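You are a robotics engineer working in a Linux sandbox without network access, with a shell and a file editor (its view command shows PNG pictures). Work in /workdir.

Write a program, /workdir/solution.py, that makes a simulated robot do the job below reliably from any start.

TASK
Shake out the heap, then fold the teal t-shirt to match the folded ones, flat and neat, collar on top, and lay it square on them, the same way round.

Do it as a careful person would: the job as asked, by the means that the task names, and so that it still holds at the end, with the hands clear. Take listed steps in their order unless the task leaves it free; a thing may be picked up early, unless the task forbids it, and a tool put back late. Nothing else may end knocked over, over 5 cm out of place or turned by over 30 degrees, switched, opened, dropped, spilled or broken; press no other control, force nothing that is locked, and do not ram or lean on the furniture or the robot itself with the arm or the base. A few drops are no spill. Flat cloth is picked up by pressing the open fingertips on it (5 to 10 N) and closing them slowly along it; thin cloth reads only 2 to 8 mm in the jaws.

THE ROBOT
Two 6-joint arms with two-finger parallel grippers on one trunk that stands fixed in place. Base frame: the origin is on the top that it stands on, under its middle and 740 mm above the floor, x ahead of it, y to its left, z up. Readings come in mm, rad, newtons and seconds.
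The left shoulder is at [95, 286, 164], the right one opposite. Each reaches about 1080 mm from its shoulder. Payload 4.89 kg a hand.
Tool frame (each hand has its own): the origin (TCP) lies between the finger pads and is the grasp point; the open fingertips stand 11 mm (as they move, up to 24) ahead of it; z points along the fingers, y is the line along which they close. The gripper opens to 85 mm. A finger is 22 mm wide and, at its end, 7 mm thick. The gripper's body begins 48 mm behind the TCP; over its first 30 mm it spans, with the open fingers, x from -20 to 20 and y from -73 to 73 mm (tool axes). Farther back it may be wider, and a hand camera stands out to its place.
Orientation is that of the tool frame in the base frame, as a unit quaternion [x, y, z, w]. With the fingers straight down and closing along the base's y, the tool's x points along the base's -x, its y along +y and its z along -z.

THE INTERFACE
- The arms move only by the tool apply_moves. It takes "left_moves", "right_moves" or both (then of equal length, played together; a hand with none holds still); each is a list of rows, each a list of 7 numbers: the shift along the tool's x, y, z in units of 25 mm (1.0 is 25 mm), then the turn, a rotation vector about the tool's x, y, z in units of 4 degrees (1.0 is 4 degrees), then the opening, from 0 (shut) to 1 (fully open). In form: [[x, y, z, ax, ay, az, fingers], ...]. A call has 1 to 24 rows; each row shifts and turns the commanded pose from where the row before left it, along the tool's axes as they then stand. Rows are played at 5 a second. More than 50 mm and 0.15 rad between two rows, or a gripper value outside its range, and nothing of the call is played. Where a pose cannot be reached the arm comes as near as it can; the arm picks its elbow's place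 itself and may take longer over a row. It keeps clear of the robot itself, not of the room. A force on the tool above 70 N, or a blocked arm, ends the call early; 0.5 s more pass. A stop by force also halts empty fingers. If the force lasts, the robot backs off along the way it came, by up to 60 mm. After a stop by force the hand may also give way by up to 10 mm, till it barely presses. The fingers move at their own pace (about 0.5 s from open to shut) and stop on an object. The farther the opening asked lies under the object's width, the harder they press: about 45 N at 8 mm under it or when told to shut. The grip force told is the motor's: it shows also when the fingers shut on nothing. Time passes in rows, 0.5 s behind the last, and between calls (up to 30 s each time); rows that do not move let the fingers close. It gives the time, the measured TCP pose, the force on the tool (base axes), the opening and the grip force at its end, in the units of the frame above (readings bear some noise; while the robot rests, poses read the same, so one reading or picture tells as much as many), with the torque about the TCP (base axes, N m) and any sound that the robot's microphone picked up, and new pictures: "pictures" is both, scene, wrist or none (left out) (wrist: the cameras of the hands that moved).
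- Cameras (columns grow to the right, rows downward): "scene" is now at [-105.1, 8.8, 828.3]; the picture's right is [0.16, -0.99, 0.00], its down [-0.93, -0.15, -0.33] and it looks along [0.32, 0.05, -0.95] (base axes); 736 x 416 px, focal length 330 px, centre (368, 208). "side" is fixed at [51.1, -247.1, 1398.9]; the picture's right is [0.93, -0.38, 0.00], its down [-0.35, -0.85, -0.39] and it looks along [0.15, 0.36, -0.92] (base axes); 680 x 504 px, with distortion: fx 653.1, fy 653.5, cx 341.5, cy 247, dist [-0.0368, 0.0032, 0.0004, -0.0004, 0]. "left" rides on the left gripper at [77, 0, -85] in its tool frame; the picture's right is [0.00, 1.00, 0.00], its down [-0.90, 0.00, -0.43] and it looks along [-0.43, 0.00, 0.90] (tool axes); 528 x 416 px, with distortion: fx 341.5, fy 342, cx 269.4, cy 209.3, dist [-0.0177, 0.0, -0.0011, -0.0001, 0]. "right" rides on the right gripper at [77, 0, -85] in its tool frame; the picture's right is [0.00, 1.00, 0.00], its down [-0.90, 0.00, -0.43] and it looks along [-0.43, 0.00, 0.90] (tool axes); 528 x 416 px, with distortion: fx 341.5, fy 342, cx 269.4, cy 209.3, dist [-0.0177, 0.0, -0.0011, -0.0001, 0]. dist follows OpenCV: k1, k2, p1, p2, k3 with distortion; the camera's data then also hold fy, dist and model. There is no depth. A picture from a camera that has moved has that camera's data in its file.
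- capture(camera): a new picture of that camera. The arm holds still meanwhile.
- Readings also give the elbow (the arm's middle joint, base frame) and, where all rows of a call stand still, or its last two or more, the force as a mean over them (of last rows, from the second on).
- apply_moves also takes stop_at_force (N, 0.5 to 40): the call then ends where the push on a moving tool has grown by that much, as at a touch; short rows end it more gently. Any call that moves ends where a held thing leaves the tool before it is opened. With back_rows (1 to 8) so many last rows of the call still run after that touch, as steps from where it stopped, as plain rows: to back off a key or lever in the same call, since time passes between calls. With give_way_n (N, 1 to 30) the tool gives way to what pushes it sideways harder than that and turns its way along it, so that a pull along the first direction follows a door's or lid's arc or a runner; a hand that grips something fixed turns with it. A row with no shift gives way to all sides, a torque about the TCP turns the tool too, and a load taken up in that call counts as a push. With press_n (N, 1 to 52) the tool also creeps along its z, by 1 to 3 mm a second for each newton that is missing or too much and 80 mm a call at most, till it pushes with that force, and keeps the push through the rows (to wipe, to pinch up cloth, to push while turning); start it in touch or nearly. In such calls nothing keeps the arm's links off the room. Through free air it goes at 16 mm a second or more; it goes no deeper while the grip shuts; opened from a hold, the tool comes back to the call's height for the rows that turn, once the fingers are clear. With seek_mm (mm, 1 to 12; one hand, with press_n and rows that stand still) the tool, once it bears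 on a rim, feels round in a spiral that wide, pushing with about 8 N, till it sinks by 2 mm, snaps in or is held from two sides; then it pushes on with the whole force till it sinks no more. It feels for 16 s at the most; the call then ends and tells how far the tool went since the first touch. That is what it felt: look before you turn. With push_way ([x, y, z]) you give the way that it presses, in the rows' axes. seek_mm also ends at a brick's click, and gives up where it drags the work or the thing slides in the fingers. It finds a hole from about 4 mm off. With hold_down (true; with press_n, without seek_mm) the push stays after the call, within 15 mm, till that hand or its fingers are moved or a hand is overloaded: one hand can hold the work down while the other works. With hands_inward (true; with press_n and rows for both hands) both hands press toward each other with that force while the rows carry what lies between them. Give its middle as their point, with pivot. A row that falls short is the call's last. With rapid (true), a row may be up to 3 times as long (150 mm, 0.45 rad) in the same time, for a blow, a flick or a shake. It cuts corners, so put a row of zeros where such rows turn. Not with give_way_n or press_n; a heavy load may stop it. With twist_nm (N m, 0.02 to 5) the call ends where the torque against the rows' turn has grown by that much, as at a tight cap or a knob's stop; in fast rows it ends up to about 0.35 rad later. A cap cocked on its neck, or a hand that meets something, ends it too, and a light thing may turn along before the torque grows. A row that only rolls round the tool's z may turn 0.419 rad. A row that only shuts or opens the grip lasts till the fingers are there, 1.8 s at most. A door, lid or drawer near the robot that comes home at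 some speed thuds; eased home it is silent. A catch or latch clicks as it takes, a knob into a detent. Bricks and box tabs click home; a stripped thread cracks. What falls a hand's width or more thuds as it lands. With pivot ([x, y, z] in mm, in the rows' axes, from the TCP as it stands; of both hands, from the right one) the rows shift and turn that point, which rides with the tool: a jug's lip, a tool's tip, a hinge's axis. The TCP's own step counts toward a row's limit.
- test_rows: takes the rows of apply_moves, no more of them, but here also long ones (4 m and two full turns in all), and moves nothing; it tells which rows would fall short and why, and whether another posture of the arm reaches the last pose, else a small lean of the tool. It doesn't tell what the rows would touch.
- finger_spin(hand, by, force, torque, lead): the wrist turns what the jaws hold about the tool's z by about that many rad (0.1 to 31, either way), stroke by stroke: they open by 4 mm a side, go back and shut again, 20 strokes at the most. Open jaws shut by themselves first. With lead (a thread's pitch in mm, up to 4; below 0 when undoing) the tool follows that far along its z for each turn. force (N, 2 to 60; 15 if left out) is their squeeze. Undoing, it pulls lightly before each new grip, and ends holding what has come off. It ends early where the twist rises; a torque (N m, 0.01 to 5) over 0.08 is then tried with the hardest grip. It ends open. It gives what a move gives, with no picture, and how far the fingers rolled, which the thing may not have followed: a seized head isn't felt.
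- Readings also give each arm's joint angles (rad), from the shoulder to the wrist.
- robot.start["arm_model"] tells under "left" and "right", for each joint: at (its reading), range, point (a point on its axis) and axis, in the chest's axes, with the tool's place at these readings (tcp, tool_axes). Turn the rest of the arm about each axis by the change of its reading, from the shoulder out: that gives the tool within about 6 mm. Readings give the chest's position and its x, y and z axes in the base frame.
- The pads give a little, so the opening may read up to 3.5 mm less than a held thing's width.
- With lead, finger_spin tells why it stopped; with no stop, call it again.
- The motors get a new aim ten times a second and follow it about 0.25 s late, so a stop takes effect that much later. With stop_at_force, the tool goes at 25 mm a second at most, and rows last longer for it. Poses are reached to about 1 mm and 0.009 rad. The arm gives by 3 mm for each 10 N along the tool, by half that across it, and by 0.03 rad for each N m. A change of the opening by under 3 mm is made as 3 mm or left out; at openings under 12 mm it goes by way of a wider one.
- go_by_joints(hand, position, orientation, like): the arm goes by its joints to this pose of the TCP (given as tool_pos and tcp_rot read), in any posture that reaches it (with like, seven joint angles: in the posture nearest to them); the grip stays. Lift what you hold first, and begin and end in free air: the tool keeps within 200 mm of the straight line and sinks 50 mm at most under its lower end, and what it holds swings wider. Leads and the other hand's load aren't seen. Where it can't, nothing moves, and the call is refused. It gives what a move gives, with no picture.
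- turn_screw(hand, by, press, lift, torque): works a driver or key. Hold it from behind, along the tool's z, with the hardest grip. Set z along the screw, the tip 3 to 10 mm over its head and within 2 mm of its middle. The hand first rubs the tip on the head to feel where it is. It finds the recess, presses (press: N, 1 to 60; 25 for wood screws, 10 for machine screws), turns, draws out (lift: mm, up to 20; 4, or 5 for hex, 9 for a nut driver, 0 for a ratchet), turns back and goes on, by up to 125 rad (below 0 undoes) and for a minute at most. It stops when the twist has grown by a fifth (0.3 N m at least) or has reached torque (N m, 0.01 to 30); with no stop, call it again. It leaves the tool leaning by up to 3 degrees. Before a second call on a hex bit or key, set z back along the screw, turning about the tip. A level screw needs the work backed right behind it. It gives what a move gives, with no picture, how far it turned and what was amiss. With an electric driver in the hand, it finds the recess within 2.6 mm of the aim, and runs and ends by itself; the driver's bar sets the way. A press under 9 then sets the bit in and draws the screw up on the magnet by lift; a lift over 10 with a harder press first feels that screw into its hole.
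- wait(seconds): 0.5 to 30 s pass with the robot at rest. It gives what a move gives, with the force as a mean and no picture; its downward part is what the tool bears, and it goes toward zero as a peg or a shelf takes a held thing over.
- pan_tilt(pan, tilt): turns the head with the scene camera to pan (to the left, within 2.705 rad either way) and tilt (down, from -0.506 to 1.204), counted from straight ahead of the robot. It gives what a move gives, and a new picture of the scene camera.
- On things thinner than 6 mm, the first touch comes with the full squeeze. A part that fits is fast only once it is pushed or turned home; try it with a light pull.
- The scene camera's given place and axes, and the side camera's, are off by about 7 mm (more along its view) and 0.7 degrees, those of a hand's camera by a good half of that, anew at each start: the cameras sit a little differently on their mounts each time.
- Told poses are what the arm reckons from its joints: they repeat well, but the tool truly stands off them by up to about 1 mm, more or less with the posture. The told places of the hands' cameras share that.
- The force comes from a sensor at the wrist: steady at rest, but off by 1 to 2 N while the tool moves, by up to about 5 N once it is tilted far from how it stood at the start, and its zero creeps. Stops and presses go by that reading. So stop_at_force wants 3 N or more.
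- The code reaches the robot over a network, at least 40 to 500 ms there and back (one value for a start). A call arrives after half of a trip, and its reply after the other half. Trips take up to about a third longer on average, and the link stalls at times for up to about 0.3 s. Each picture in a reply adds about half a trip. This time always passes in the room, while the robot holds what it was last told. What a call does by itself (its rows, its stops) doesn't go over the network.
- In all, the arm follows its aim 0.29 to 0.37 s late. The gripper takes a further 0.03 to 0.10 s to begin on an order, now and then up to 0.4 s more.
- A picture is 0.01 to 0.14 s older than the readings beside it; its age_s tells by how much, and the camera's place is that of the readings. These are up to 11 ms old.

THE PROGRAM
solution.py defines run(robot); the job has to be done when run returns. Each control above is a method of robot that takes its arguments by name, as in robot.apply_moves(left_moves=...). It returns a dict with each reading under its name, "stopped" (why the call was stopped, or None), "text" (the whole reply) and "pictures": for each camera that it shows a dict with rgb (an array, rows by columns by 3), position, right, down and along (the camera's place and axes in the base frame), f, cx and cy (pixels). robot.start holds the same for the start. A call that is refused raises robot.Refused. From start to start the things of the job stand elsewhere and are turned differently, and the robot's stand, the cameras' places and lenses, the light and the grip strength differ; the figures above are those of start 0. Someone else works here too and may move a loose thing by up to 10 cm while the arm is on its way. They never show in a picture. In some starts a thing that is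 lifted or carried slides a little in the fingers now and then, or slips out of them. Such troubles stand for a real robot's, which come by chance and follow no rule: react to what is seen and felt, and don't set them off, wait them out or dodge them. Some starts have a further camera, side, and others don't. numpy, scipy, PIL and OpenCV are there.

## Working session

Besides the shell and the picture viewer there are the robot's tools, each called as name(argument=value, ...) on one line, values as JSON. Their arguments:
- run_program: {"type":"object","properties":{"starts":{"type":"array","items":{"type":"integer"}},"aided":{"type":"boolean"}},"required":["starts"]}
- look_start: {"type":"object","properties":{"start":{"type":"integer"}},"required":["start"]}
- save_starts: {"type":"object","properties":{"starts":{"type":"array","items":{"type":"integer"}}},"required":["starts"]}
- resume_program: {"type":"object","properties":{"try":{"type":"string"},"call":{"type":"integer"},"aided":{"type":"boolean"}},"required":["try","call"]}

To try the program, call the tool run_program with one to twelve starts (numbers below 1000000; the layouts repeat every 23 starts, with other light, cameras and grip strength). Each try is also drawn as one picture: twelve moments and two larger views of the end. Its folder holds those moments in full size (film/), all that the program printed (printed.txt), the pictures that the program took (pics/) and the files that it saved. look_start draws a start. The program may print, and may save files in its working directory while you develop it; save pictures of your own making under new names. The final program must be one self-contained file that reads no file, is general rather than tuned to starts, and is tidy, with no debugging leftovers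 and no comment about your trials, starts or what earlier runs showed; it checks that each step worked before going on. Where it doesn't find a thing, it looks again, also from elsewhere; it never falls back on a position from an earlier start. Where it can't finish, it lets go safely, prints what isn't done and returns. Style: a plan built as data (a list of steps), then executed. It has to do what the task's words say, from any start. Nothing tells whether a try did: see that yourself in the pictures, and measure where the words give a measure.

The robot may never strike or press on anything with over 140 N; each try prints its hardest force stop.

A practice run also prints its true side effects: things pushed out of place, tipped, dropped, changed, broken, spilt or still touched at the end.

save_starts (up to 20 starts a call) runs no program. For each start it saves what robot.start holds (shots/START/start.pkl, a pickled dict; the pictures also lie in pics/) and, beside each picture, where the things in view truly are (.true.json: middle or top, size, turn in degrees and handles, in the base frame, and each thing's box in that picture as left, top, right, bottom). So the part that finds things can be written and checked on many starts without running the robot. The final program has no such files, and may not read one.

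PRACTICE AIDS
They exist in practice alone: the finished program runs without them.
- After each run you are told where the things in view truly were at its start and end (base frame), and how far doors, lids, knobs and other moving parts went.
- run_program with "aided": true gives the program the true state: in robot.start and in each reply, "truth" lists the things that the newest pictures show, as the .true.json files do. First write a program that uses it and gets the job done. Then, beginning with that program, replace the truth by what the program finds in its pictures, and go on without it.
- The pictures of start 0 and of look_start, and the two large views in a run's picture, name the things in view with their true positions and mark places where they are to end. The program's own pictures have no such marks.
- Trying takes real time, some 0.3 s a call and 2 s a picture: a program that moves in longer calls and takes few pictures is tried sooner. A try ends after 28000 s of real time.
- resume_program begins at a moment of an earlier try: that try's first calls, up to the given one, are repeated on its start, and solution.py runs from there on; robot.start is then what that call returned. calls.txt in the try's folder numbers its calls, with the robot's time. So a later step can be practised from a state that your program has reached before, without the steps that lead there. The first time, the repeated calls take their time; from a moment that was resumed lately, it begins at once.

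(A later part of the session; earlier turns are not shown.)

```bash
cd /workdir; cat src/d_*.py src/e_*.py src/g_*.py src/h_*.py
```

```text
# ---------------------------------------------------------------- seeing

CELL = 2.0
GRID_X, GRID_Y = np.arange(-300.0, 1000.0, CELL), np.arange(-800.0, 800.0, CELL)
GRID = np.stack(np.meshgrid(GRID_X, GRID_Y, indexing="ij"), -1)
CORNER = GRID[0, 0]


def project(camera, points):
    """Pixels of points in the base frame; far outside the picture for what the camera cannot see."""
    offset = np.asarray(points, float) - camera["position"]
    depth = offset @ np.asarray(camera["along"])
    x, y = (offset @ np.asarray(camera[axis]) / np.maximum(depth, 1.0) for axis in ("right", "down"))
    k1, k2, p1, p2, k3 = camera.get("dist", [0.0] * 5)
    r2 = x * x + y * y
    radial = 1 + r2 * (k1 + r2 * (k2 + r2 * k3))
    pixels = np.stack([camera["f"] * (x * radial + 2 * p1 * x * y + p2 * (r2 + 2 * x * x)) + camera["cx"],
                       camera.get("fy", camera["f"]) * (y * radial + p1 * (r2 + 2 * y * y) + 2 * p2 * x * y)
                       + camera["cy"]], -1)
    return np.where(((depth < 1) | (r2 > 4))[..., None], -1e4, pixels)


def colours(rgb):
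    """Masks of teal cloth, purple print and wood, by ratios that brightness does not change."""
    smooth = cv2.GaussianBlur(rgb.astype(np.float32), (0, 0), 0.8) + 6
    green, blue = np.log(smooth[..., 1] / smooth[..., 0]), np.log(smooth[..., 2] / smooth[..., 1])
    return ((green > 0.14) & (green - 1.3 * blue > 0.27), (blue > 0.28) & (green < -0.05),
            (green < -0.1) & (blue < -0.2) & (blue < green + 0.12))


def disc(radius):
    return cv2.getStructuringElement(cv2.MORPH_ELLIPSE, (2 * int(round(radius / CELL)) + 1,) * 2)


def grown(mask, radius):
    change = cv2.dilate if radius > 0 else cv2.erode
    return change(mask.astype(np.uint8), disc(abs(radius))) > 0


def area(mask):
    return float(mask.sum()) * CELL ** 2


def blobs(mask):
    """The connected parts of a mask, largest first."""
    count, labels, stats, _ = cv2.connectedComponentsWithStats(mask.astype(np.uint8), connectivity=4)
    return [labels == 1 + k for k in np.argsort(-stats[1:, cv2.CC_STAT_AREA])[:6]]


def sample(grid, points):
    cells = (np.asarray(points, float)[..., :2] - CORNER) / CELL
    return ndimage.map_coordinates(np.asarray(grid, np.float32), np.moveaxis(np.atleast_2d(cells), -1, 0), order=1,
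                                   mode="nearest").reshape(cells.shape[:-1])


def filled(polygon):
    cells = np.round((np.asarray(polygon) - CORNER)[:, ::-1] / CELL * 8).astype(np.int32)
    return cv2.fillPoly(np.zeros(GRID.shape[:2], np.uint8), [cells], 1, shift=3) > 0


def depth_in(mask):
    """Signed distance to a mask's edge, positive inside."""
    inside, outside = (cv2.distanceTransform(m.astype(np.uint8), cv2.DIST_L2, 5) for m in (mask, ~mask))
    return CELL * np.where(mask, inside - 0.5, 0.5 - outside)


def resampled(line, step):
    run = np.concatenate([[0], np.cumsum(norm(np.diff(line, axis=0)))])
    marks = np.linspace(0, run[-1], max(2, int(round(run[-1] / step)) + 1))
    return np.stack([np.interp(marks, run, line[:, k]) for k in range(2)], 1)


def outline(mask, step=CELL):
    """The outer edge of a mask, counter-clockwise seen from above, in even steps."""
    found = max(cv2.findContours(mask.astype(np.uint8), cv2.RETR_EXTERNAL, cv2.CHAIN_APPROX_NONE)[0], key=len)
    line = ndimage.gaussian_filter1d(found[:, 0, ::-1] * CELL + CORNER, 1.2, axis=0, mode="wrap")
    if (line[:, 0] * np.roll(line[:, 1], -1) - line[:, 1] * np.roll(line[:, 0], -1)).sum() < 0:
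        line = line[::-1]
    return resampled(np.vstack([line, line[:1]]), step)[:-1]


def robot_cover(arms, name, camera):
    """The pixels of a picture that the robot itself may hide."""
    cover = np.zeros(camera["rgb"].shape[:2], np.uint8)
    bodies = [part(MAST, slice(0, 3))]
    for hand in HANDS:
        links = part(forward(hand, arms.joints(hand))[2], slice(0, 7 if hand == name else 10))
        bodies.append((links[0][0], links[1][0], links[2]))
        for side in (-1, 1):
            inner = arms.width(hand) / 2 - 1
            finger = [(x * half, side * y, z) for x in (-1, 1) for half, z, reach in ((12, 25 - inner / 3.2, 12), (16, -55, 34))
                      for y in (inner, inner + reach)]
            pixels = project(camera, arms.place(hand) + np.array(finger) @ arms.axes(hand).T)
            if (pixels > -1e4).all():
                cv2.fillConvexPoly(cover, cv2.convexHull(pixels.astype(np.int32)), 1)
    for starts, ends, radii in bodies:
        for start, end, radius in zip(starts, ends, radii):
            balls = np.linspace(start, end, int(norm(end - start) / 12) + 2)
            depths = (balls - camera["position"]) @ np.asarray(camera["along"])
            for pixel, depth, far in zip(project(camera, balls), depths, norm(balls - camera["position"])):
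                if pixel[0] > -1e4 and far > 2.2 * radius + 60:
                    cv2.circle(cover, tuple(int(v) for v in pixel), int(camera["f"] * (radius + 2) * far / depth ** 2), 1, -1)
    return cover


class View:
    """A picture laid onto a level plane."""

    def __init__(self, camera, cover, height):
        self.camera, self.cover, self.height = camera, cover, height
        self.eye = np.asarray(camera["position"], float)
        pixels = project(camera, np.dstack([GRID, np.full(GRID.shape[:2], height)])).astype(np.float32)
        self.rgb = cv2.remap(camera["rgb"], pixels, None, cv2.INTER_LINEAR)
        self.seen = cv2.remap(1 - cover, pixels, None, cv2.INTER_NEAREST) > 0
        self.teal, self.purple, self.wood = (mask & self.seen for mask in colours(self.rgb))

    def level(self, height):
        return View(self.camera, self.cover, height)

    def hide(self, points):
        """Takes what lies behind the body with these corner points as not seen."""
        cast = self.eye + (points - self.eye) * ((self.eye[2] - self.height) / (self.eye[2] - points[:, 2]))[:, None]
        self.seen = self.seen & ~filled(cv2.convexHull(cast[:, :2].astype(np.float32))[:, 0])
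        self.teal, self.purple, self.wood = (mask & self.seen for mask in (self.teal, self.purple, self.wood))
        return self

    def add(self, other):
        """Fills in from another view what this one does not show."""
        for name in ("teal", "purple", "wood", "seen"):
            setattr(self, name, np.where(self.seen, getattr(self, name), getattr(other, name)))


REST = {hand: (at((500, 470 * SIDE[hand]), 300), fingers_down(0.0)) for hand in HANDS}


class Eyes(Hands):
    """Looks at places on the table with the cameras."""

    def __init__(self, robot):
        super().__init__(robot)
        self.mounts = {}
        for hand in HANDS:
            camera, (place, axes) = robot.start["pictures"][hand], self.pose(hand)
            self.mounts[hand] = {**camera, "position": axes.T @ (camera["position"] - place),
                                 **{axis: axes.T @ camera[axis] for axis in ("right", "down", "along")}}

    def view(self, name, height=4.0):
        camera = self.picture(name)
        return View(camera, robot_cover(self, name, camera), height)

    def head_view(self, target, height=4.0):
        toward = np.asarray(target, float) - self.robot.start["pictures"]["scene"]["position"]
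        tilt = min(1.2, np.arctan2(-toward[2], norm(toward[:2])))
        camera = self.call("pan_tilt", pan=0.5 * bearing(toward), tilt=float(tilt))["pictures"]["scene"]
        return View(camera, robot_cover(self, "scene", camera), height)

    def lookouts(self, hand, points, other_q, keep_off):
        """Poses from which a hand's camera sees the points past the arms, and their costs."""
        mount, count = self.mounts[hand], 2500
        middle = (points.min(0) + points.max(0)) / 2
        eyes = middle + self.dice.uniform([-130, -130, 300], [130, 130, 680], (count, 3))
        along = unit(middle + self.dice.uniform(-150, 150, (count, 3)) * [1, 1, 0] - eyes)
        right = unit(np.cross(along, np.c_[heading(self.dice.uniform(-np.pi, np.pi, count)).T, np.zeros(count)]))
        axes = np.stack([right, np.cross(along, right), along], -1) @ np.array([mount[k] for k in ("right", "down", "along")])
        axes = Rotation.from_matrix(axes).as_matrix()
        places = eyes - axes @ mount["position"]
        u, v = np.moveaxis(project(mount, (points - places[:, None]) @ axes), -1, 0)
        rows, columns = mount["rgb"].shape[:2]
        tip_u, tip_v = project(mount, [13, 38, 14])
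        hidden = (v > tip_v - 6) & (abs(u - mount["cx"]) > tip_u - mount["cx"] - 6)
        cost = 20 * (hidden | (u < 6) | (v < 6) | (u > columns - 6) | (v > rows - 6)).mean(1)
        cost += (eyes[:, 2] - middle[2]) / 500 + 3 * norm((eyes - middle)[:, :2]) / (eyes[:, 2] - middle[2])
        best = np.argsort(cost)[:400]
        places, axes, eyes, cost = places[best], axes[best], eyes[best], cost[best]
        q = inverse(hand, places, axes)
        links, others = forward(hand, np.nan_to_num(q))[2], forward(OTHER[hand], other_q)[2]
        room = np.minimum(own_room(hand, q), gap(links, others) - ARMS_APART)
        if keep_off is not None:
            room = np.minimum(room, gap(part(links, slice(3, 11)), keep_off))
        cost += shortfall(room) + 0.08 * np.nan_to_num(norm(q - self.joints(hand)))
        for point in points:
            ray = (eyes[:, None], point[None, None], np.zeros(1))
            cost += 20 / len(points) * (np.min([gap(ray, part(links, slice(0, 7))), gap(ray, others), gap(ray, MAST)], 0) < 0)
        return places, axes, cost

    def look(self, points, height=4.0, hands=HANDS, keep_off=None):
        """A view of points on the table from above, by one of the given hands; these end open."""
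        points, options = np.c_[points, np.full(len(points), height)], []
        for hand in hands:
            resting = {OTHER[hand]: REST[OTHER[hand]]} if OTHER[hand] in hands else {}
            other_q = inverse(OTHER[hand], *REST[OTHER[hand]]) if resting else self.joints(OTHER[hand])
            places, axes, cost = self.lookouts(hand, points, other_q, keep_off or self.keep_off)
            options += [(cost[k], hand, {hand: (places[k], axes[k]), **resting}) for k in np.argsort(cost)[:4]]
        for _, hand, goals in sorted(options, key=lambda option: option[0]):
            try:
                self.travel(goals, keep_off=keep_off, opening=dict.fromkeys(hands, 1.0), rest=1)
                return self.view(hand, height)
            except Trouble:
                continue
        raise Trouble("no place to look from")


# ---------------------------------------------------------------- the shirt's shape

# Half of the flat shirt's edge as (along, across) in mm, from the back of the neck to the hem.
HALF_EDGE = np.array([[218, 0], [222, 30], [234, 52], [214, 100], [194, 147], [174, 190], [122, 262],
                      [42, 213], [48, 173], [-100, 166], [-234, 164], [-234, 0]], float)
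EDGE = np.vstack([HALF_EDGE, HALF_EDGE[-2:0:-1] * [1, -1]])


class Frame:
    """A place and a direction on the table; its points are (along, across)."""

    def __init__(self, origin, angle):
        self.origin, self.angle = np.asarray(origin, float)[:2], float(angle)
        self.axes = np.array([heading(angle), perp(heading(angle))])

    def __call__(self, points):
        return self.origin + np.asarray(points, float) @ self.axes

    def local(self, points):
        return (np.asarray(points, float)[..., :2] - self.origin) @ self.axes.T


def fit_edge(depth, model, frame, scale=8.0):
    """The frame near the given one that puts the model's points on a mask's edge, and their misses."""
    def misses(guess):
        return sample(depth, Frame(guess[:2], guess[2] / 200)(model))

    best = optimize.least_squares(misses, [*frame.origin, 200 * frame.angle], loss="cauchy", f_scale=scale,
                                  diff_step=None, x_scale=10.0, max_nfev=40)
    return Frame(best.x[:2], best.x[2] / 200), best.fun


# ---------------------------------------------------------------- the table and the pile

PILE_HALF, PILE_TOP = np.array([122.0, 107.0]), 50.0
BOARD_HALF = np.array([150.0, 128.0])
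PRINT_AT = 35.0
CORNERS = np.array([[1, 1], [-1, 1], [-1, -1], [1, -1]], float)


def rim(half, step=40.0):
    return resampled(CORNERS[[0, 1, 2, 3, 0]] * half, step)[:-1]


def solid(view):
    """Cloth with its print, without specks."""
    return grown(grown(ndimage.binary_fill_holes(grown(view.teal | view.purple, 4)), -8), 4)


def find_table(view):
    """Signed distance to the edge of the wooden top that the robot stands on."""
    near = view.wood & (norm(GRID) < 330)
    if area(near) < 2e4:
        raise Trouble("the table is not seen")
    ratios = np.diff(np.log(cv2.GaussianBlur(view.rgb.astype(np.float32), (0, 0), 1.5) + 6), axis=-1)
    like = view.seen & (norm(ratios - np.median(ratios[near], axis=0)) < 0.13)
    top = max(blobs(grown(grown(like, -5), 5)), key=lambda blob: area(blob & near))
    return depth_in(hull(top))


def find_pile(view):
    """The frame of the pile, its first axis from the collar to the fold, or None."""
    cloth, best = solid(view), (0.7, None)
    inside = np.vstack([rim(PILE_HALF - 18), rim(PILE_HALF / 2)])
    inner, outer = cloth + 0.6 * ~view.seen, (view.seen & ~cloth) + 0.6 * ~view.seen
    for mark in blobs(grown(grown(view.purple, 5), -5)):
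        for angle in np.radians(np.arange(0, 360, 4)) if area(mark) > 1500 else ():
            frame = Frame(GRID[mark].mean(0) - PRINT_AT * heading(angle), angle)
            score = sample(inner, frame(inside)).mean() * sample(outer, frame(rim(PILE_HALF + 24))).mean()
            if score > best[0]:
                best = (score, frame)
    return best[1]


def hull(mask):
    return filled(cv2.convexHull(GRID[mask].astype(np.float32))[:, 0])


def measure_pile(view):
    """The pile's frame from a close view, or None."""
    rough = find_pile(view)
    if rough is None:
        return None
    cloth = blobs(solid(view) & filled(rough(CORNERS * (PILE_HALF + 20))))[0]
    frame, misses = fit_edge(depth_in(hull(cloth)), rim(PILE_HALF - 3, 8.0), rough)
    return frame if np.median(np.abs(misses)) < 8 else None


POSTS = np.array([[0, 0], [40, 0], SHOULDER["left"][:2], SHOULDER["right"][:2]])
POST_RADII = np.array([42.0, 30.0, 70.0, 70.0])


class Site:
    """The table with what stands on it, as distances from each of its points."""

    def __init__(self, table, pile):
        self.table, self.pile = table, pile
        self.posts = (norm(GRID[:, :, None] - POSTS) - POST_RADII).min(-1)
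        self.board = -depth_in(filled(pile(CORNERS * BOARD_HALF)))
        self.free = np.min([table, self.posts, self.board], 0)
        self.pile_box = np.array([at(corner, z) for corner in pile(CORNERS * (PILE_HALF + 9)) for z in (8, PILE_TOP)])
        rods = [[at(pile([end, across]), 15) for across in (-70, 0, 70)] for end in (-85, 85)]
        self.pile_rods = (np.array(rods[0]), np.array(rods[1]), np.full(3, 42.0))

    def takes_pinch(self, point, way, opening):
        """Whether both fingers, closing along a way, come down on the free table."""
        return sample(self.free, point + np.outer([-1, 1], way) * (opening / 2 + 4)).min() > 8

    def plan(self, ways, turns=None, hands=None, idle=None):
        return plan_ways(ways, turns, hands, self.pile_rods, idle=idle)


# ---------------------------------------------------------------- reading the shirt

# The print as (along, across) from the gem's middle, which lies GEM_AT up from the shirt's middle.
GEM = np.array([[37, 33], [6, 52], [-52, 0], [6, -52], [37, -33]], float)
LETTERS = np.stack(np.meshgrid([-72.0, -68.0, -64.0], np.arange(-68.0, 69.0, 4)), -1).reshape(-1, 2)
GEM_AT = 89.0


def find_print(view, cloth):
    """The shirt's frame as its print tells it, or None where no whole gem shows."""
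    ink = grown(cloth, -3) & view.seen & ~view.teal
    gems = [blob for blob in blobs(grown(grown(ink, -8), 8)) if area(blob & view.purple) > 1500]
    if not gems or not 3500 < area(gems[0]) < 9000:
        return None
    middle, depth, letters = GRID[gems[0]].mean(0), depth_in(gems[0]), ink & ~grown(gems[0], 4)
    edge = resampled(np.vstack([GEM, GEM[:1]]), 5)
    frames = [Frame(middle, angle) for angle in np.radians(np.arange(0, 360, 3))]
    best = min(frames, key=lambda frame: np.abs(sample(depth, frame(edge))).mean() - 8 * sample(letters, frame(LETTERS)).mean())
    return Frame(best([-GEM_AT, 0]), best.angle)


def bends(line, reach=14.0):
    """How sharply an outline turns at each of its points; corners that stand out count above 0."""
    step = int(reach / CELL)
    ahead, behind = (np.roll(line, -step, 0) - line) @ [1, 1j], (line - np.roll(line, step, 0)) @ [1, 1j]
    return np.angle(ahead / behind)


def find_neck(line, printed=None):
    """The index of the neck's middle on an outline, and how sure that is (above 0: fairly)."""
    bend, best = bends(line), (-np.inf, 0)
    wide, index = np.abs(bends(line, 30.0)), np.arange(len(line))
    for half in (np.arange(44, 66, 2) / CELL).astype(int):
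        ends = np.minimum([np.roll(bend, half), np.roll(bend, -half)], 1.1)
        first, second = np.roll(line, half, 0), np.roll(line, -half, 0)
        dip = ((line - first) * perp(unit(second - first).T).T).sum(1)
        shoulders = np.mean([np.roll(wide, side * (half + k)) for side in (-1, 1) for k in (20, 30)], 0)
        score = (0.7 * ends.min(0) + 0.3 * ends.mean(0) + np.minimum(dip, 12) / 40 - np.maximum(0, dip - 26) / 20
                 - 0.6 * shoulders - np.abs(norm(second - first) - 106) / 80 - 0.4)
        if printed is not None:
            off = np.maximum(norm(first - printed([234, -52])), norm(second - printed([234, 52])))
            score += 0.5 - np.maximum(0, off - 25) / 50
        best = max(best, (score.max(), int(index[np.argmax(score)])))
    return best[1], best[0]
```

```bash
cd /workdir; cat src/i_*.py
```

```text
# ---------------------------------------------------------------- the ways that the job needs

PINCH_OPENING, PINCH_FORCE = 42.0, 7.0
HANG_HEIGHT, TRAIL_HEIGHT, CORNER_SPAN = 590.0, 235.0, 430.0
SHAKE_MIDDLE, SHAKE_HEIGHT = np.array([270.0, -30.0]), 510.0
FOLD_LINE, FOLD_LEAN = 104.0, 0.6
EDGE_TURNS, TURNS_ROUND = (0.0, 0.35, -0.35), (0.0, 0.8, -0.8, 1.57)
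BED_STATIONS, STACK_OPENING = 6, 38.0


def corner_turns(sense):
    """A corner may be pinched across either of its edges, or between them."""
    return tuple(sense * np.pi / 4 * np.arange(3))


def inward(frame, side, size):
    """A lean that keeps the wrist of the hand on that side of a frame away from the other hand."""
    return size * np.array([0.3, -side]) @ frame.axes


def trail_way(lane, hand, yaw, length):
    """Hangs the shirt from one hand and lets it down aslant, so that its lowest tip lies out by itself."""
    toward = np.array([0.3, 0.95 * SIDE[hand]]) @ lane.axes
    landing, above = lane([-10, 0]) - 60 * toward, length + 70
    stops = ((0, 400, 0.2), (-70, HANG_HEIGHT, 0.4), (-70, above, 0.35), (length - TRAIL_HEIGHT, TRAIL_HEIGHT, 0.3))
    return [(at(landing + far * toward, z), yaw, inward(lane, SIDE[hand], size)) for far, z, size in stops], landing


def lay_way(frame, side, yaw, first, last, half_span):
    """Lays cloth that hangs from two hands down along a frame, from first to last."""
    drop = last - first + 20
    return [(at(frame([first + share * (last - first), side * half_span]), z), yaw, inward(frame, side, size) - back * frame.axes[0])
            for share, z, size, back in ((0, drop + 10, 0.2, 0), (0.45, 0.4 * drop, 0.2, 0), (1, 14, 0.05, 0.5))]


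def leaving(way, toward):
    """A way with a last station that draws the opened fingers off the cloth."""
    tip, yaw, lean = way[-1]
    return way + [(tip + at(25 * toward, 65), yaw, lean)]


def opening_way(lane, side, yaw):
    """Lays down the shirt that hangs by two opposite corners."""
    return leaving([(at(lane([-40, side * 190]), 390), yaw, inward(lane, side, 0.3)),
                    *lay_way(lane, side, yaw, -150, 150, CORNER_SPAN / 2)], lane.axes[0])


def swung(start, end, half_span, z, side, yaw):
    """Stations that carry a hand from one frame to another, at a fixed span from its fellow."""
    turn = wrap(end.angle - start.angle)
    frames = [(Frame(start.origin + share * (end.origin - start.origin), start.angle + share * turn), share * turn)
              for share in np.linspace(0, 1, 2 + int(abs(turn) / 0.6))]
    return [(at(frame([0, side * half_span]), z), yaw + turned, inward(frame, side, 0.25)) for frame, turned in frames]


def bed_way(site, bed, side, yaw, half_span):
    """Lays the shirt that hangs by its shoulders on its bed; what comes beyond the table's edge is let down."""
    way = lay_way(bed, side, yaw, -232, 251 - 0.43 * half_span, half_span)
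    tip, yaw, lean = way[-1]
    beyond = max(0.0, -sample(site.table, tip) - 45)
    return [(at(bed([-130, side * half_span]), SHAKE_HEIGHT), *way[0][1:]),
            *leaving(way + [(tip - at(0.3 * beyond * bed.axes[0], 0.8 * beyond), yaw, lean)], bed.axes[0])]


def shoulder_ways(site, grips, yaws, bed, half_span):
    """From pinching the shoulders, the left one first, to the place for shaking and on to the bed."""
    start = Frame(np.mean(grips, 0), bearing(grips[0] - grips[1]) - np.pi / 2)
    high, ways = Frame(SHAKE_MIDDLE, start.angle), []
    for side, grip, yaw in zip((1, -1), grips, yaws):
        square = yaw + wrap(2 * (start.angle + np.pi / 2 - yaw)) / 2
        carried = swung(high, Frame(SHAKE_MIDDLE, bed.angle), half_span - 12, SHAKE_HEIGHT, side, square)
        ways.append([(at(grip, 6), yaw, (0, 0)), (at(grip, 130), yaw, inward(start, side, 0.1)),
                     ((at(grip, 130) + carried[0][0]) / 2, square, carried[0][2]), *carried,
                     *bed_way(site, bed, side, carried[-1][1], half_span)])
    return ways, [EDGE_TURNS] * 2, HANDS


def fold_way(start, end, yaw, rest_height):
    """Carries an edge over in an arc a little flatter than the flap's own."""
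    toward, length = unit(end - start), norm(end - start)
    top = 0.36 * length
    arc = ((0.17, 0.7 * top + 6, -0.2), (0.5, top + 6, 0.2), (0.8, 0.6 * top + rest_height, 0.7), (1, rest_height, 1))
    return leaving([(at(start, 6), yaw, (0, 0))] + [(at(start + share * length * toward, z), yaw, -toward * FOLD_LEAN * lean)
                                                    for share, z, lean in arc], toward)


def side_ways(shirt, side, grips, line=FOLD_LINE):
    """Folds the points grips of one side, as (along, out), over the line; with the turns that their pinches allow."""
    return ([fold_way(shirt([along, side * out]), shirt([along, side * (2 * line - out + 8)]), shirt.angle, 16)
             for along, out in grips], [corner_turns(side) if along < -190 else EDGE_TURNS for along, _ in grips])


def overhang(site, shirt, top=234.0):
    """How far the shirt would have to come back for its collar to lie on the table."""
    backs = np.arange(0, 300, 5.0)
    borne = np.min([sample(site.table, shirt(np.c_[top - backs, 0 * backs + across])) for across in (-52, 52)], 0) > -8
    return float(backs[np.argmax(borne)])


def half_ways(shirt, grips, top, back=0.0):
    """Folds the hem, held at grips, up to the top. To draw the strip back first, the hem is lifted straight up."""
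    ways = []
    for grip in grips:
        way = fold_way(shirt(grip - [back, 0]), shirt([top - back - 28, grip[1]]), shirt.angle + np.pi / 2, 26)
        if back:
            way[:2] = [(at(shirt(grip), z), way[0][1], (0, 0)) for z in (6, 21 * back ** 0.5)]
        ways.append(way)
    return ways, [corner_turns(-np.sign(grip[1])) for grip in grips]


def stack_ways(fold, target, length):
    """Turns the packet over like a page, from the frame at the middle of its fold to the one on the pile."""
    ways = []
    for side in (1, -1):
        across, yaw = side * 80, fold.angle + np.pi / 2
        carried = swung(Frame(fold([124, 0]), fold.angle), Frame(target([-length - 15, 0]), target.angle), 80, 335, side, yaw)
        laid = [(at(target([along, across]), PILE_TOP + z), carried[-1][1], -target.axes[0] * FOLD_LEAN * lean)
                for along, z, lean in ((2 - length, length - 10, 0), (-152, 140, 0.3), (-62, 60, 0.7), (-8, 18, 1))]
        ways.append(leaving([(at(fold([10, across]), 22), yaw, (0, 0)), (at(fold([74, across]), 170), yaw, (0, 0)), *carried, *laid],
                            target.axes[0]))
    return ways, [(0.0, -0.6), (0.0, 0.6)]


# ---------------------------------------------------------------- choosing where to work

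WORK_MIDDLE, HEADINGS = np.array([330.0, 0.0]), np.radians(np.arange(-120, 121, 5))
SLEEVE_GRIPS = np.array([[120.0, 251.0], [85.0, 229.0], [50.0, 205.0], [20.0, 163.0], [-20.0, 161.0], [-60.0, 160.0]])
CORNER_GRIP = np.array([-218.0, 155.0])
HEM_GRIPS = np.array([[-222.0, 88.0], [-222.0, -88.0]])
LANE_EDGE = np.array([[160, 215], [160, -215], [-30, -205], [-140, -110], [-140, 150]], float)
LANE_GRIPS = np.array([[-125.0, 90.0], [-45.0, -190.0]])


def looked_up(grid, points):
    cells = np.clip(((points - CORNER) / CELL).astype(int), 0, np.array(grid.shape) - 1)
    return grid[cells[..., 0], cells[..., 1]]


def ranked_frames(site, shape, borne, grips, near, angles):
    """Frames at which a shape has room, best first: the points borne lie on the table and the grips are free."""
    origins = GRID[::4, ::4][site.free[::4, ::4] > 60]
    origins = origins[norm(origins - near) < 380][:, None]
    inside = filled(shape)
    outside, body, board = -depth_in(inside), GRID[::12, ::12][inside[::12, ::12]], site.pile(rim(BOARD_HALF, 20))
    found = []
    for angle in angles:
        turned = Frame((0, 0), angle)
        lacks = [20 - looked_up(site.table, origins + turned(borne)),
                 (8 - looked_up(outside, turned.local(board - origins))) * 0.8,
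                 24 + POST_RADII - looked_up(outside, turned.local(POSTS - origins)),
                 (60 - looked_up(site.posts, origins + turned(grips))) * 0.7,
                 (30 - looked_up(site.board, origins + turned(grips))) * 0.7]
        cost = sum((np.maximum(0, lack.max(1)) / 20) ** 2 for lack in lacks)
        cost += 12 * (looked_up(site.table, origins + turned(body)) < 8).mean(1) ** 0.7
        cost += 0.3 * angle ** 2 + (norm(origins[:, 0] - near) / 250) ** 2
        for _ in range(4):
            best = np.argmin(cost)
            found.append((cost[best], Frame(origins[best, 0], angle)))
            cost = np.where(norm(origins - origins[best])[:, 0] < 25, np.inf, cost)
    return sorted(found, key=lambda entry: entry[0])


def cheapest(frames, efforts, enough=5):
    """The cost and the frame that are least once the arms' efforts there are counted in."""
    found = []
    for cost, frame in frames[:120]:
        if len(found) >= enough or (found and cost > min(found)[0] - 0.5):
            break
        for effort in efforts(frame):
            cost += 0.25 * effort
            if effort >= 100:
                break
        else:
            found.append((cost, len(found), frame))
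    return (min(found)[0], min(found)[2]) if found else (np.inf, None)


def choose_lane(site):
    """Where the shirt is hung up and first laid half open."""
    def efforts(lane):
        yaw = lane.angle + np.pi / 2
        yield site.plan([opening_way(lane, side, yaw) for side in (1, -1)], hands=HANDS)[0]
        yield site.plan([[(at(grip, z), yaw, (0, 0)) for z in (6, 150)] for grip in lane(LANE_GRIPS)], [EDGE_TURNS] * 2, HANDS)[0]

    return cheapest(ranked_frames(site, LANE_EDGE, LANE_EDGE[2:], LANE_GRIPS, WORK_MIDDLE, HEADINGS[abs(HEADINGS) < 0.9]), efforts)[1]


def choose_bed(site):
    """Where the shirt is laid flat and folded."""
    def efforts(bed):
        back = overhang(site, bed)
        yield site.plan(*half_ways(bed, HEM_GRIPS, 234, back))[0]
        yield site.plan([bed_way(site, bed, side, bed.angle + np.pi / 2, 150) for side in (1, -1)], hands=HANDS)[0]
        for side in (1, -1):
            borne = np.argmax(sample(site.table, bed(SLEEVE_GRIPS * [1, side])) > 25)
            yield site.plan(*side_ways(bed, side, [SLEEVE_GRIPS[borne], CORNER_GRIP]))[0] + 2 * borne
        yield site.plan(*stack_ways(Frame(bed([-back, 0]), bed.angle), Frame(site.pile([119, 0]), site.pile.angle), 238))[0]

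    borne = np.array([[-234, 164], [-234, -164], [0, 172], [0, -172]], float)
    grips = np.array([*SLEEVE_GRIPS[:3], CORNER_GRIP, HEM_GRIPS[0]])
    angles = HEADINGS[abs(wrap(HEADINGS - site.pile.angle)) < 2.45]
    return cheapest(ranked_frames(site, EDGE, borne, np.vstack([grips, grips * [1, -1]]), WORK_MIDDLE, angles), efforts)[1]
```

```bash
cd /workdir; cat src/j_*.py
```

```text
# ---------------------------------------------------------------- the job

BODY = np.vstack([resampled(HALF_EDGE[8:11], 12), resampled(HALF_EDGE[8:11] * [1, -1], 12)])
HEM = resampled(np.array([[-234.0, 150.0], [-234.0, -150.0]]), 12)
SHOULDERS = resampled(np.vstack([HALF_EDGE[4:0:-1], HALF_EDGE[:5] * [1, -1]]), 12)
SHOULDER_ARC, STICKS_OUT = 150.0, 119.0


class Spoilt(Trouble):
    """The shirt lies so that trying the same step again is of no use."""


class Sight:
    """The shirt as it was seen from above."""

    def __init__(self, view, cloth):
        self.view, self.cloth = view, cloth
        self.line, self.depth = outline(cloth), depth_in(cloth)

    def grip_at(self, point):
        """A place for a pinch just inside a point of the outline."""
        return GRID[self.cloth & (norm(GRID - point) < 22)].mean(0)

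    def tangent(self, index):
        return unit(self.line[(index + 8) % len(self.line)] - self.line[(index - 8) % len(self.line)])

    def ink(self):
        return area(grown(grown(self.cloth, -8) & self.view.seen & ~self.view.teal & ~self.view.wood, 0))


class Job(Eyes):
    """The steps of the job. Each checks what it began with or left, and raises Trouble where that is amiss."""

    def __init__(self, robot):
        super().__init__(robot)
        self.site = self.lane = self.bed = self.shirt = self.sight = self.holder = None
        self.corners, self.at_corner, self.grabs = [], False, 0

    # looking

    def cloth_in(self, view, near):
        """The shirt's mask in a view: the teal near a place that is not the pile's."""
        cloths = [blob for blob in blobs(solid(view.hide(self.site.pile_box)) & (self.site.table > -120)) if area(blob) > 2500]
        if not cloths:
            raise Spoilt("the shirt is not seen")
        return max(cloths, key=lambda blob: area(blob & (norm(GRID - near) < 300)) + 0.01 * area(blob))

    def see(self, points, height=4.0):
        """The shirt at the points where it should lie, seen anew unless it has not been touched since."""
        if self.sight is None:
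            view = self.look(points, height)
            cloth = self.cloth_in(view, points.mean(0))
            unseen = grown(cloth, 8) & ~view.seen & (self.site.free > 12)
            if area(unseen) > 500:
                view.add(self.look(GRID[unseen].mean(0) + rim(np.array([120, 120]), 60), height).hide(self.site.pile_box))
                cloth = self.cloth_in(view, points.mean(0))
            self.sight = Sight(view, cloth)
        return self.sight

    def measure_pile(self, places):
        for place in places:
            pile = measure_pile(self.look(place + rim(PILE_HALF + 45, 60), PILE_TOP - 5))
            if pile is not None:
                return pile
        raise Trouble("the pile is not seen")

    # handling

    def holds(self, hand):
        return self.opening[hand] == 0 and self.width(hand) > 1.0

    def check_hold(self, hands):
        if not all(self.holds(hand) for hand in hands):
            raise Trouble("the cloth is not in the fingers")

    def approach(self, poses, opening, others=ASIDE, keep_off=None):
        """Brings the opened hands down to their first poses."""
        self.sight = None
        hover = {hand: (stops[0][0] + HOVER * UP, stops[0][1]) for hand, stops in poses.items()}
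        self.travel({**others, **hover}, keep_off=keep_off, opening=dict.fromkeys(poses, opening / 85))
        self.go({hand: stops[:1] for hand, stops in poses.items()})

    def pinch(self, poses, opening=PINCH_OPENING, **options):
        """Pinches the cloth at the first of each hand's poses, and returns the rest of them."""
        if poses is None:
            raise Trouble("the arms have no room to take the cloth there")
        self.approach(poses, opening, **options)
        self.send({hand: [[0] * 6 + [opening / 85]] * 2 + [[0] * 7] for hand in poses}, press_n=PINCH_FORCE)
        self.check_hold(poses)
        return {hand: stops[1:] for hand, stops in poses.items()}

    def put(self, poses, speed):
        """Carries the cloth through the poses, lets go at the last but one and draws off to the last."""
        self.go({hand: stops[:-1] for hand, stops in poses.items()}, speed=speed)
        self.check_hold(poses)
        self.grip(dict.fromkeys(poses, 0.4))
        self.go({hand: stops[-1:] for hand, stops in poses.items()})

    def plan_held(self, ways, turns=(0.0,)):
        _, poses = plan_ways(list(ways.values()), [turns] * len(ways), tuple(ways), self.keep_off, False, self.postures())
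        if poses is None:
            raise Trouble("the arms have no room to carry the cloth there")
        return poses

    def shake(self, hands, stroke):
        swing = {hand: [(self.place(hand) + stroke, self.axes(hand))] for hand in hands}
        if self.track_room(self.lines(swing)) < 0:
            stroke = 80 * UP
        shifts = [stroke, 0 * stroke, -stroke, 0 * stroke] * 2 + [0 * stroke] * 3
        self.send({hand: [[*self.axes(hand).T @ shift / 25, 0, 0, 0, 0] for shift in shifts] for hand in hands}, rapid=True)
        self.check_hold(hands)

    def let_go(self):
        """Lowers what the hands hold onto the table, opens them and lifts them off it."""
        holding = [hand for hand in HANDS if self.holds(hand) and self.tip(hand)[2] > 150]
        shut = [hand for hand in HANDS if self.opening[hand] < 0.9]
        self.holder = None
        with contextlib.suppress(Trouble):
            if holding:
                middle = np.mean([self.tip(hand)[:2] for hand in holding], 0)
                self.carry({hand: [(at(self.tip(hand)[:2] + self.lane.origin - middle, z), self.yaw(hand), (0, 0))
                                   for z in (self.tip(hand)[2], 90)] for hand in holding}, TURNS_ROUND)
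        with contextlib.suppress(Trouble):
            if shut:
                self.sight = None
                self.grip(dict.fromkeys(shut, 0.5))
                self.shift({hand: max(5.0, 150 - self.tip(hand)[2]) * UP for hand in shut})

    # the steps

    def survey(self):
        self.keep_off = None
        self.travel(ASIDE, opening=dict.fromkeys(HANDS, 1.0))
        view = self.head_view((300, 0, 0), 0.0)
        table, rough = find_table(view), find_pile(view.level(PILE_TOP - 5))
        places = ([] if rough is None else [rough.origin]) + [np.array([330.0, y]) for y in (400, -400, 0)]
        self.site = Site(table, self.measure_pile(places))
        self.keep_off = self.site.pile_rods
        self.lane, self.bed = choose_lane(self.site), choose_bed(self.site)
        if self.lane is None or self.bed is None:
            raise Trouble("no place on the table is fit for folding")

    def take_hold(self):
        """Takes a corner that an earlier step has picked out, or else the middle of the heap."""
        corners, self.corners = self.corners, []
        plans = [self.site.plan([[(at(point, z), yaw, (0, 0)) for z in (6, 200)]], [TURNS_ROUND], (hand,))
                 for hand, point, yaw in corners if self.site.takes_pinch(point, perp(heading(yaw)), PINCH_OPENING)]
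        poses = next((poses for _, poses in plans if poses), None)
        self.at_corner = poses is not None
        poses = self.pinch(poses) if poses else self.grab_heap()
        self.holder, = poses
        self.go(poses, speed=400)

    def grab_heap(self):
        self.travel(ASIDE, opening=dict.fromkeys(HANDS, 1.0))
        view = self.head_view((300, 0, 0), 20.0)
        heap = self.cloth_in(view, self.lane.origin)
        depth = np.minimum(depth_in(heap), self.site.free)
        spots = GRID[depth >= min(35.0, 0.7 * depth.max())]
        order = np.argsort(norm(spots - GRID[heap].mean(0) - min(self.grabs, 2) * 30 * self.dice.normal(size=2)))
        self.grabs += 1
        for spot in spots[order[(np.linspace(0, 1, 12) ** 2 * (len(order) - 1)).astype(int)]]:
            for hand in HANDS:
                _, poses = self.site.plan([[(at(spot, z), -0.8 * SIDE[hand], (0, 0)) for z in (38, 200)]], [TURNS_ROUND], (hand,))
                if poses:
                    self.approach(poses, PINCH_OPENING - 4)
                    self.grip({hand: 0.0})
                    if self.holds(hand):
                        return {hand: poses[hand][1:]}
                    self.grip({hand: PINCH_OPENING / 85})
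                    self.send({hand: [[0] * 6 + [PINCH_OPENING / 85]] * 2 + [[0] * 7]}, press_n=PINCH_FORCE)
                    self.check_hold(poses)
                    return {hand: poses[hand][1:]}
        raise Trouble("the arms cannot reach the shirt")

    def take_far_tip(self):
        """Lets the shirt hang from the holding hand and pinches its lowest tip with the other."""
        holder, free = self.holder, OTHER[self.holder]
        way, landing = trail_way(self.lane, holder, -0.8 * SIDE[holder], 500 if self.at_corner else 400)
        poses = self.plan_held({holder: way}, TURNS_ROUND)[holder]
        self.go({holder: poses[:2]}, speed=450, rest=3)
        self.go({holder: poses[2:]})
        self.check_hold([holder])
        top = self.tip(holder)
        toward = unit(top[:2] - landing)
        keep_off = joined(self.keep_off, (top[None], at(top[:2] - 60 * toward, 40)[None], np.array([45.0])))
        for _ in range(2):
            view = self.look(landing - 20 * toward + rim(np.array([130, 130]), 65), hands=(free,), keep_off=keep_off)
            sight = Sight(view, self.cloth_in(view, landing))
            offsets = sight.line - top[:2]
            clear = sample(depth_in(view.seen), sight.line) > 10
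            score = np.where(clear & (offsets @ toward < -50), norm(offsets) + 25 * bends(sight.line, 24.0), -np.inf)
            for _ in range(3):
                tip = sight.line[np.argmax(score)]
                grip, yaw = sight.grip_at(tip), bearing(top[:2] - tip) + np.pi / 2
                turns = [turn for turn in TURNS_ROUND if self.site.takes_pinch(grip, perp(heading(yaw + turn)), PINCH_OPENING)]
                if turns and np.isfinite(score.max()):
                    _, poses = self.site.plan([[(at(grip, z), yaw, (0, 0)) for z in (6, 130)]], [turns], (free,), self.postures())
                    if poses:
                        return self.pinch(poses, others={}, keep_off=keep_off)
                score = np.where(norm(sight.line - tip) < 30, -np.inf, score)
        raise Trouble("no tip of the shirt can be taken")

    def find_corners(self):
        """Goes from tip to tip until the hands hold two opposite corners."""
        if not self.at_corner:
            lift = self.take_far_tip()
            self.grip({self.holder: 1.0})
            self.go(lift, speed=300)
            self.travel({self.holder: ASIDE[self.holder]})
            self.holder, self.at_corner = OTHER[self.holder], True
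        self.go(self.take_far_tip(), speed=300)

    def lay_open(self):
        ways = {hand: opening_way(self.lane, SIDE[hand], self.yaw(hand)) for hand in HANDS}
        poses = self.plan_held(ways, TURNS_ROUND)
        self.go({hand: stops[:1] for hand, stops in poses.items()}, speed=350)
        self.put({hand: stops[1:] for hand, stops in poses.items()}, 240)

    def pick_corners(self, sight):
        """Picks out corners from which the shirt will hang with its front the right way."""
        local = self.lane.local(sight.line)
        near = local[local[:, 0] < local[:, 0].min() + 60]
        if np.ptp(near[:, 1]) > 290 and np.ptp(local[:, 0]) > 270:
            crossed, way = sight.ink() > 300, -1
        else:
            crossed, way = area(sight.view.purple & sight.cloth) < 1500, 1
        points = {side: sight.line[np.argmax(local @ [way, side])] for side in (1, -1)}
        neck = sight.line[find_neck(sight.line)[0]]
        self.corners = [(hand, sight.grip_at(points[side]), self.lane.angle)
                        for side in sorted(points, key=lambda side: -norm(points[side] - neck))
                        for hand in HANDS if (SIDE[hand] != side) == crossed]

    def shake_out(self):
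        """Takes the shirt by its shoulders, shakes it and lays it face down."""
        sight = self.see(self.lane(resampled(np.vstack([LANE_EDGE, LANE_EDGE[:1]]), 70) * 1.15))
        printed = find_print(sight.view, sight.cloth)
        neck, sureness = find_neck(sight.line, printed) if printed else (0, -1.0)
        if sureness < -0.5:
            self.pick_corners(sight)
            raise Spoilt("the shoulders do not show")
        self.lay_by_shoulders(sight, neck, -1, SHOULDER_ARC)

    def lay_by_shoulders(self, sight, neck, sense, arc):
        for arc in (arc, arc - 18, arc - 36):
            spots = [(neck + side * sense * int(arc / CELL)) % len(sight.line) for side in (1, -1)]
            grips = [sight.line[spot] + 8 * perp(sight.tangent(spot)) for spot in spots]
            if all(self.site.takes_pinch(grip, perp(sight.tangent(spot)), PINCH_OPENING) for grip, spot in zip(grips, spots)):
                half_span = min(0.94 * arc, norm(grips[0] - grips[1]) / 2 + 8)
                ways, turns, hands = shoulder_ways(self.site, grips, [bearing(sight.tangent(spot)) for spot in spots], self.bed, half_span)
                _, poses = self.site.plan(ways, turns, hands)
                if poses:
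                    break
        else:
            self.pick_corners(sight)
            raise Spoilt("the shoulders cannot be taken")
        poses = self.pinch(poses)
        self.go({hand: stops[:-BED_STATIONS] for hand, stops in poses.items()}, speed=350)
        self.check_hold(HANDS)
        self.shake(HANDS, at(90 * self.bed.axes[0], 30))
        self.shift({hand: at(36 * SIDE[hand] * self.bed.axes[1], 0) for hand in HANDS}, stop_at_force=3, speed=40)
        self.check_hold(HANDS)
        half_span = norm(self.tip("left") - self.tip("right")) / 2 - 3
        laid = {}
        for hand, way in zip(HANDS, ways):
            planned = way[-BED_STATIONS:]
            actual = bed_way(self.site, self.bed, SIDE[hand], 0.0, half_span)
            laid[hand] = [(place + new[0] - old[0], axes) for (place, axes), new, old in zip(poses[hand][-BED_STATIONS:], actual, planned)]
        self.put(laid, 240)
        self.shirt = self.bed

    def borne(self, points):
        return points[sample(self.site.free, self.shirt(points)) > 8]

    def see_shirt(self, shape, height=4.0):
        points = self.shirt(resampled(np.vstack([shape, shape[:1]]), 70))
        return self.see(points[sample(self.site.table, points) > -40], height)

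    def check_flat(self):
        sight = self.see_shirt(EDGE * 1.06)
        for _ in range(2):
            model = self.borne(np.vstack([BODY, HEM, SHOULDERS]))
            self.shirt, misses = fit_edge(sight.depth, model, self.shirt, 10.0)
        if np.percentile(np.abs(misses), 85) > 22 or sight.ink() > 300:
            raise Spoilt("the shirt does not lie flat")

    def loose_grips(self, sight, side):
        """For the upper and the lower part of one side, where it sticks out beyond its fold: places to take it, best first."""
        local, found = self.shirt.local(sight.line) * [1, side], []
        for region, slant in ((local[:, 0] > -70, 0.15), (local[:, 0] <= -70, -0.25)):
            score, grips = np.where(region & (local[:, 1] > STICKS_OUT), local @ [slant, 1], -np.inf), []
            while np.isfinite(score.max()) and len(grips) < 4:
                point = sight.line[np.argmax(score)]
                grip = sight.grip_at(point)
                if self.site.takes_pinch(grip, self.shirt.axes[1], PINCH_OPENING):
                    grips.append(self.shirt.local(grip) * [1, side])
                score = np.where(norm(sight.line - point) < 25, -np.inf, score)
            if grips:
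                found.append(grips)
        return found

    def fold_side(self, side):
        for attempt in range(3):
            found = self.loose_grips(self.see_shirt(EDGE * [1.06, 0.9], 8.0), side)
            if not found:
                return
            pairs = sorted(itertools.product(*map(enumerate, found)), key=lambda pair: sum(rank for rank, _ in pair))
            options = [[grip for _, grip in pair] for pair in pairs[:6]] + [[grip] for grips in found for grip in grips[:2]]
            plans = (self.site.plan(*side_ways(self.shirt, side, grips))[1] for grips in options)
            self.put(self.pinch(next((poses for poses in plans if poses), None)), 140)

    def fold_half(self):
        sight = self.see_shirt(CORNERS * [250, 130], 8.0)
        local = self.shirt.local(sight.line)
        lower = local[(local[:, 0] > -215) & (local[:, 0] < -150)]
        hems = [local[(abs(local[:, 1] - across) < 12) & (local[:, 0] < 0)] for across in (lower[:, 1].max() - 22, lower[:, 1].min() + 22)]
        if not len(lower) or not all(map(len, hems)):
            raise Spoilt("the hem is not where it should be")
        grips = np.array([hem.mean(0) + [9, 0] for hem in hems])
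        back = overhang(self.site, self.shirt)
        top = 234.0 if back else local[:, 0].max()
        poses = self.pinch(self.site.plan(*half_ways(self.shirt, grips, top, back))[1])
        if back:
            self.go({hand: stops[:1] for hand, stops in poses.items()}, speed=120)
            for hand in HANDS:
                self.view(hand)
            self.head_view((300, 0, 0))
            poses = {hand: stops[1:] for hand, stops in poses.items()}
        self.put(poses, 160)
        self.shirt = Frame(self.shirt([-back, 0]), self.shirt.angle)

    def stack(self):
        self.site = Site(self.site.table, self.measure_pile([self.site.pile.origin]))
        self.keep_off = self.site.pile_rods
        sight = self.see_shirt(CORNERS * [150, 140] + [117, 0], 14.0)
        middle, misses = fit_edge(sight.depth, rim(np.array([117.0, 107.0]), 10), Frame(self.shirt([117, 0]), self.shirt.angle))
        local = middle.local(sight.line)
        fold, top = (np.median(local[(abs(local[:, 1]) < 80) & (end * local[:, 0] > 0), 0]) for end in (-1, 1))
        ways, turns = stack_ways(Frame(middle([fold, 0]), middle.angle), Frame(self.site.pile([119, 0]), self.site.pile.angle), 238)
        poses = self.pinch(self.site.plan(ways, turns)[1], STACK_OPENING)
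        self.go({hand: stops[:-5] for hand, stops in poses.items()}, speed=180)
        self.put({hand: stops[-5:] for hand, stops in poses.items()}, 120)

    def check_stack(self):
        view = self.look(self.site.pile(rim(PILE_HALF + 45, 60)), PILE_TOP + 15)

    def clear(self):
        self.travel(REST, opening=dict.fromkeys(HANDS, 1.0))


Step = collections.namedtuple("Step", "name action tries back")
PLAN = [
    Step("survey the table", Job.survey, 3, "survey the table"),
    Step("take hold of the shirt", Job.take_hold, 3, "survey the table"),
    Step("find two corners", Job.find_corners, 1, "take hold of the shirt"),
    Step("lay it half open", Job.lay_open, 1, "take hold of the shirt"),
    Step("shake it out and lay it face down", Job.shake_out, 2, "take hold of the shirt"),
    Step("check that it lies flat", Job.check_flat, 2, "take hold of the shirt"),
    Step("fold the right side in", lambda job: job.fold_side(-1), 3, "take hold of the shirt"),
    Step("fold the left side in", lambda job: job.fold_side(1), 3, "take hold of the shirt"),
    Step("fold it in half", Job.fold_half, 3, "take hold of the shirt"),
    Step("lay it on the pile", Job.stack, 3, "take hold of the shirt"),
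    Step("check it on the pile", Job.check_stack, 3, "take hold of the shirt"),
]
TIME_LIMIT, MOST_TROUBLES = 1200.0, 40


def run(robot):
    job, names = Job(robot), [step.name for step in PLAN]
    index, tries, troubles = 0, 0, 0
    while index < len(PLAN) and troubles < MOST_TROUBLES and job.now["clock"] < TIME_LIMIT:
        step = PLAN[index]
        try:
            step.action(job)
            index, tries = index + 1, 0
        except Trouble as trouble:
            print(f"{step.name}: {trouble}")
            job.let_go()
            tries, troubles = tries + 1, troubles + 1
            if isinstance(trouble, Spoilt) or tries >= step.tries:
                index, tries = names.index(step.back), 0
    job.let_go()
    with contextlib.suppress(Trouble):
        job.clear()
    if index < len(PLAN):
        print("Not done: " + "; ".join(names[index:]))
```

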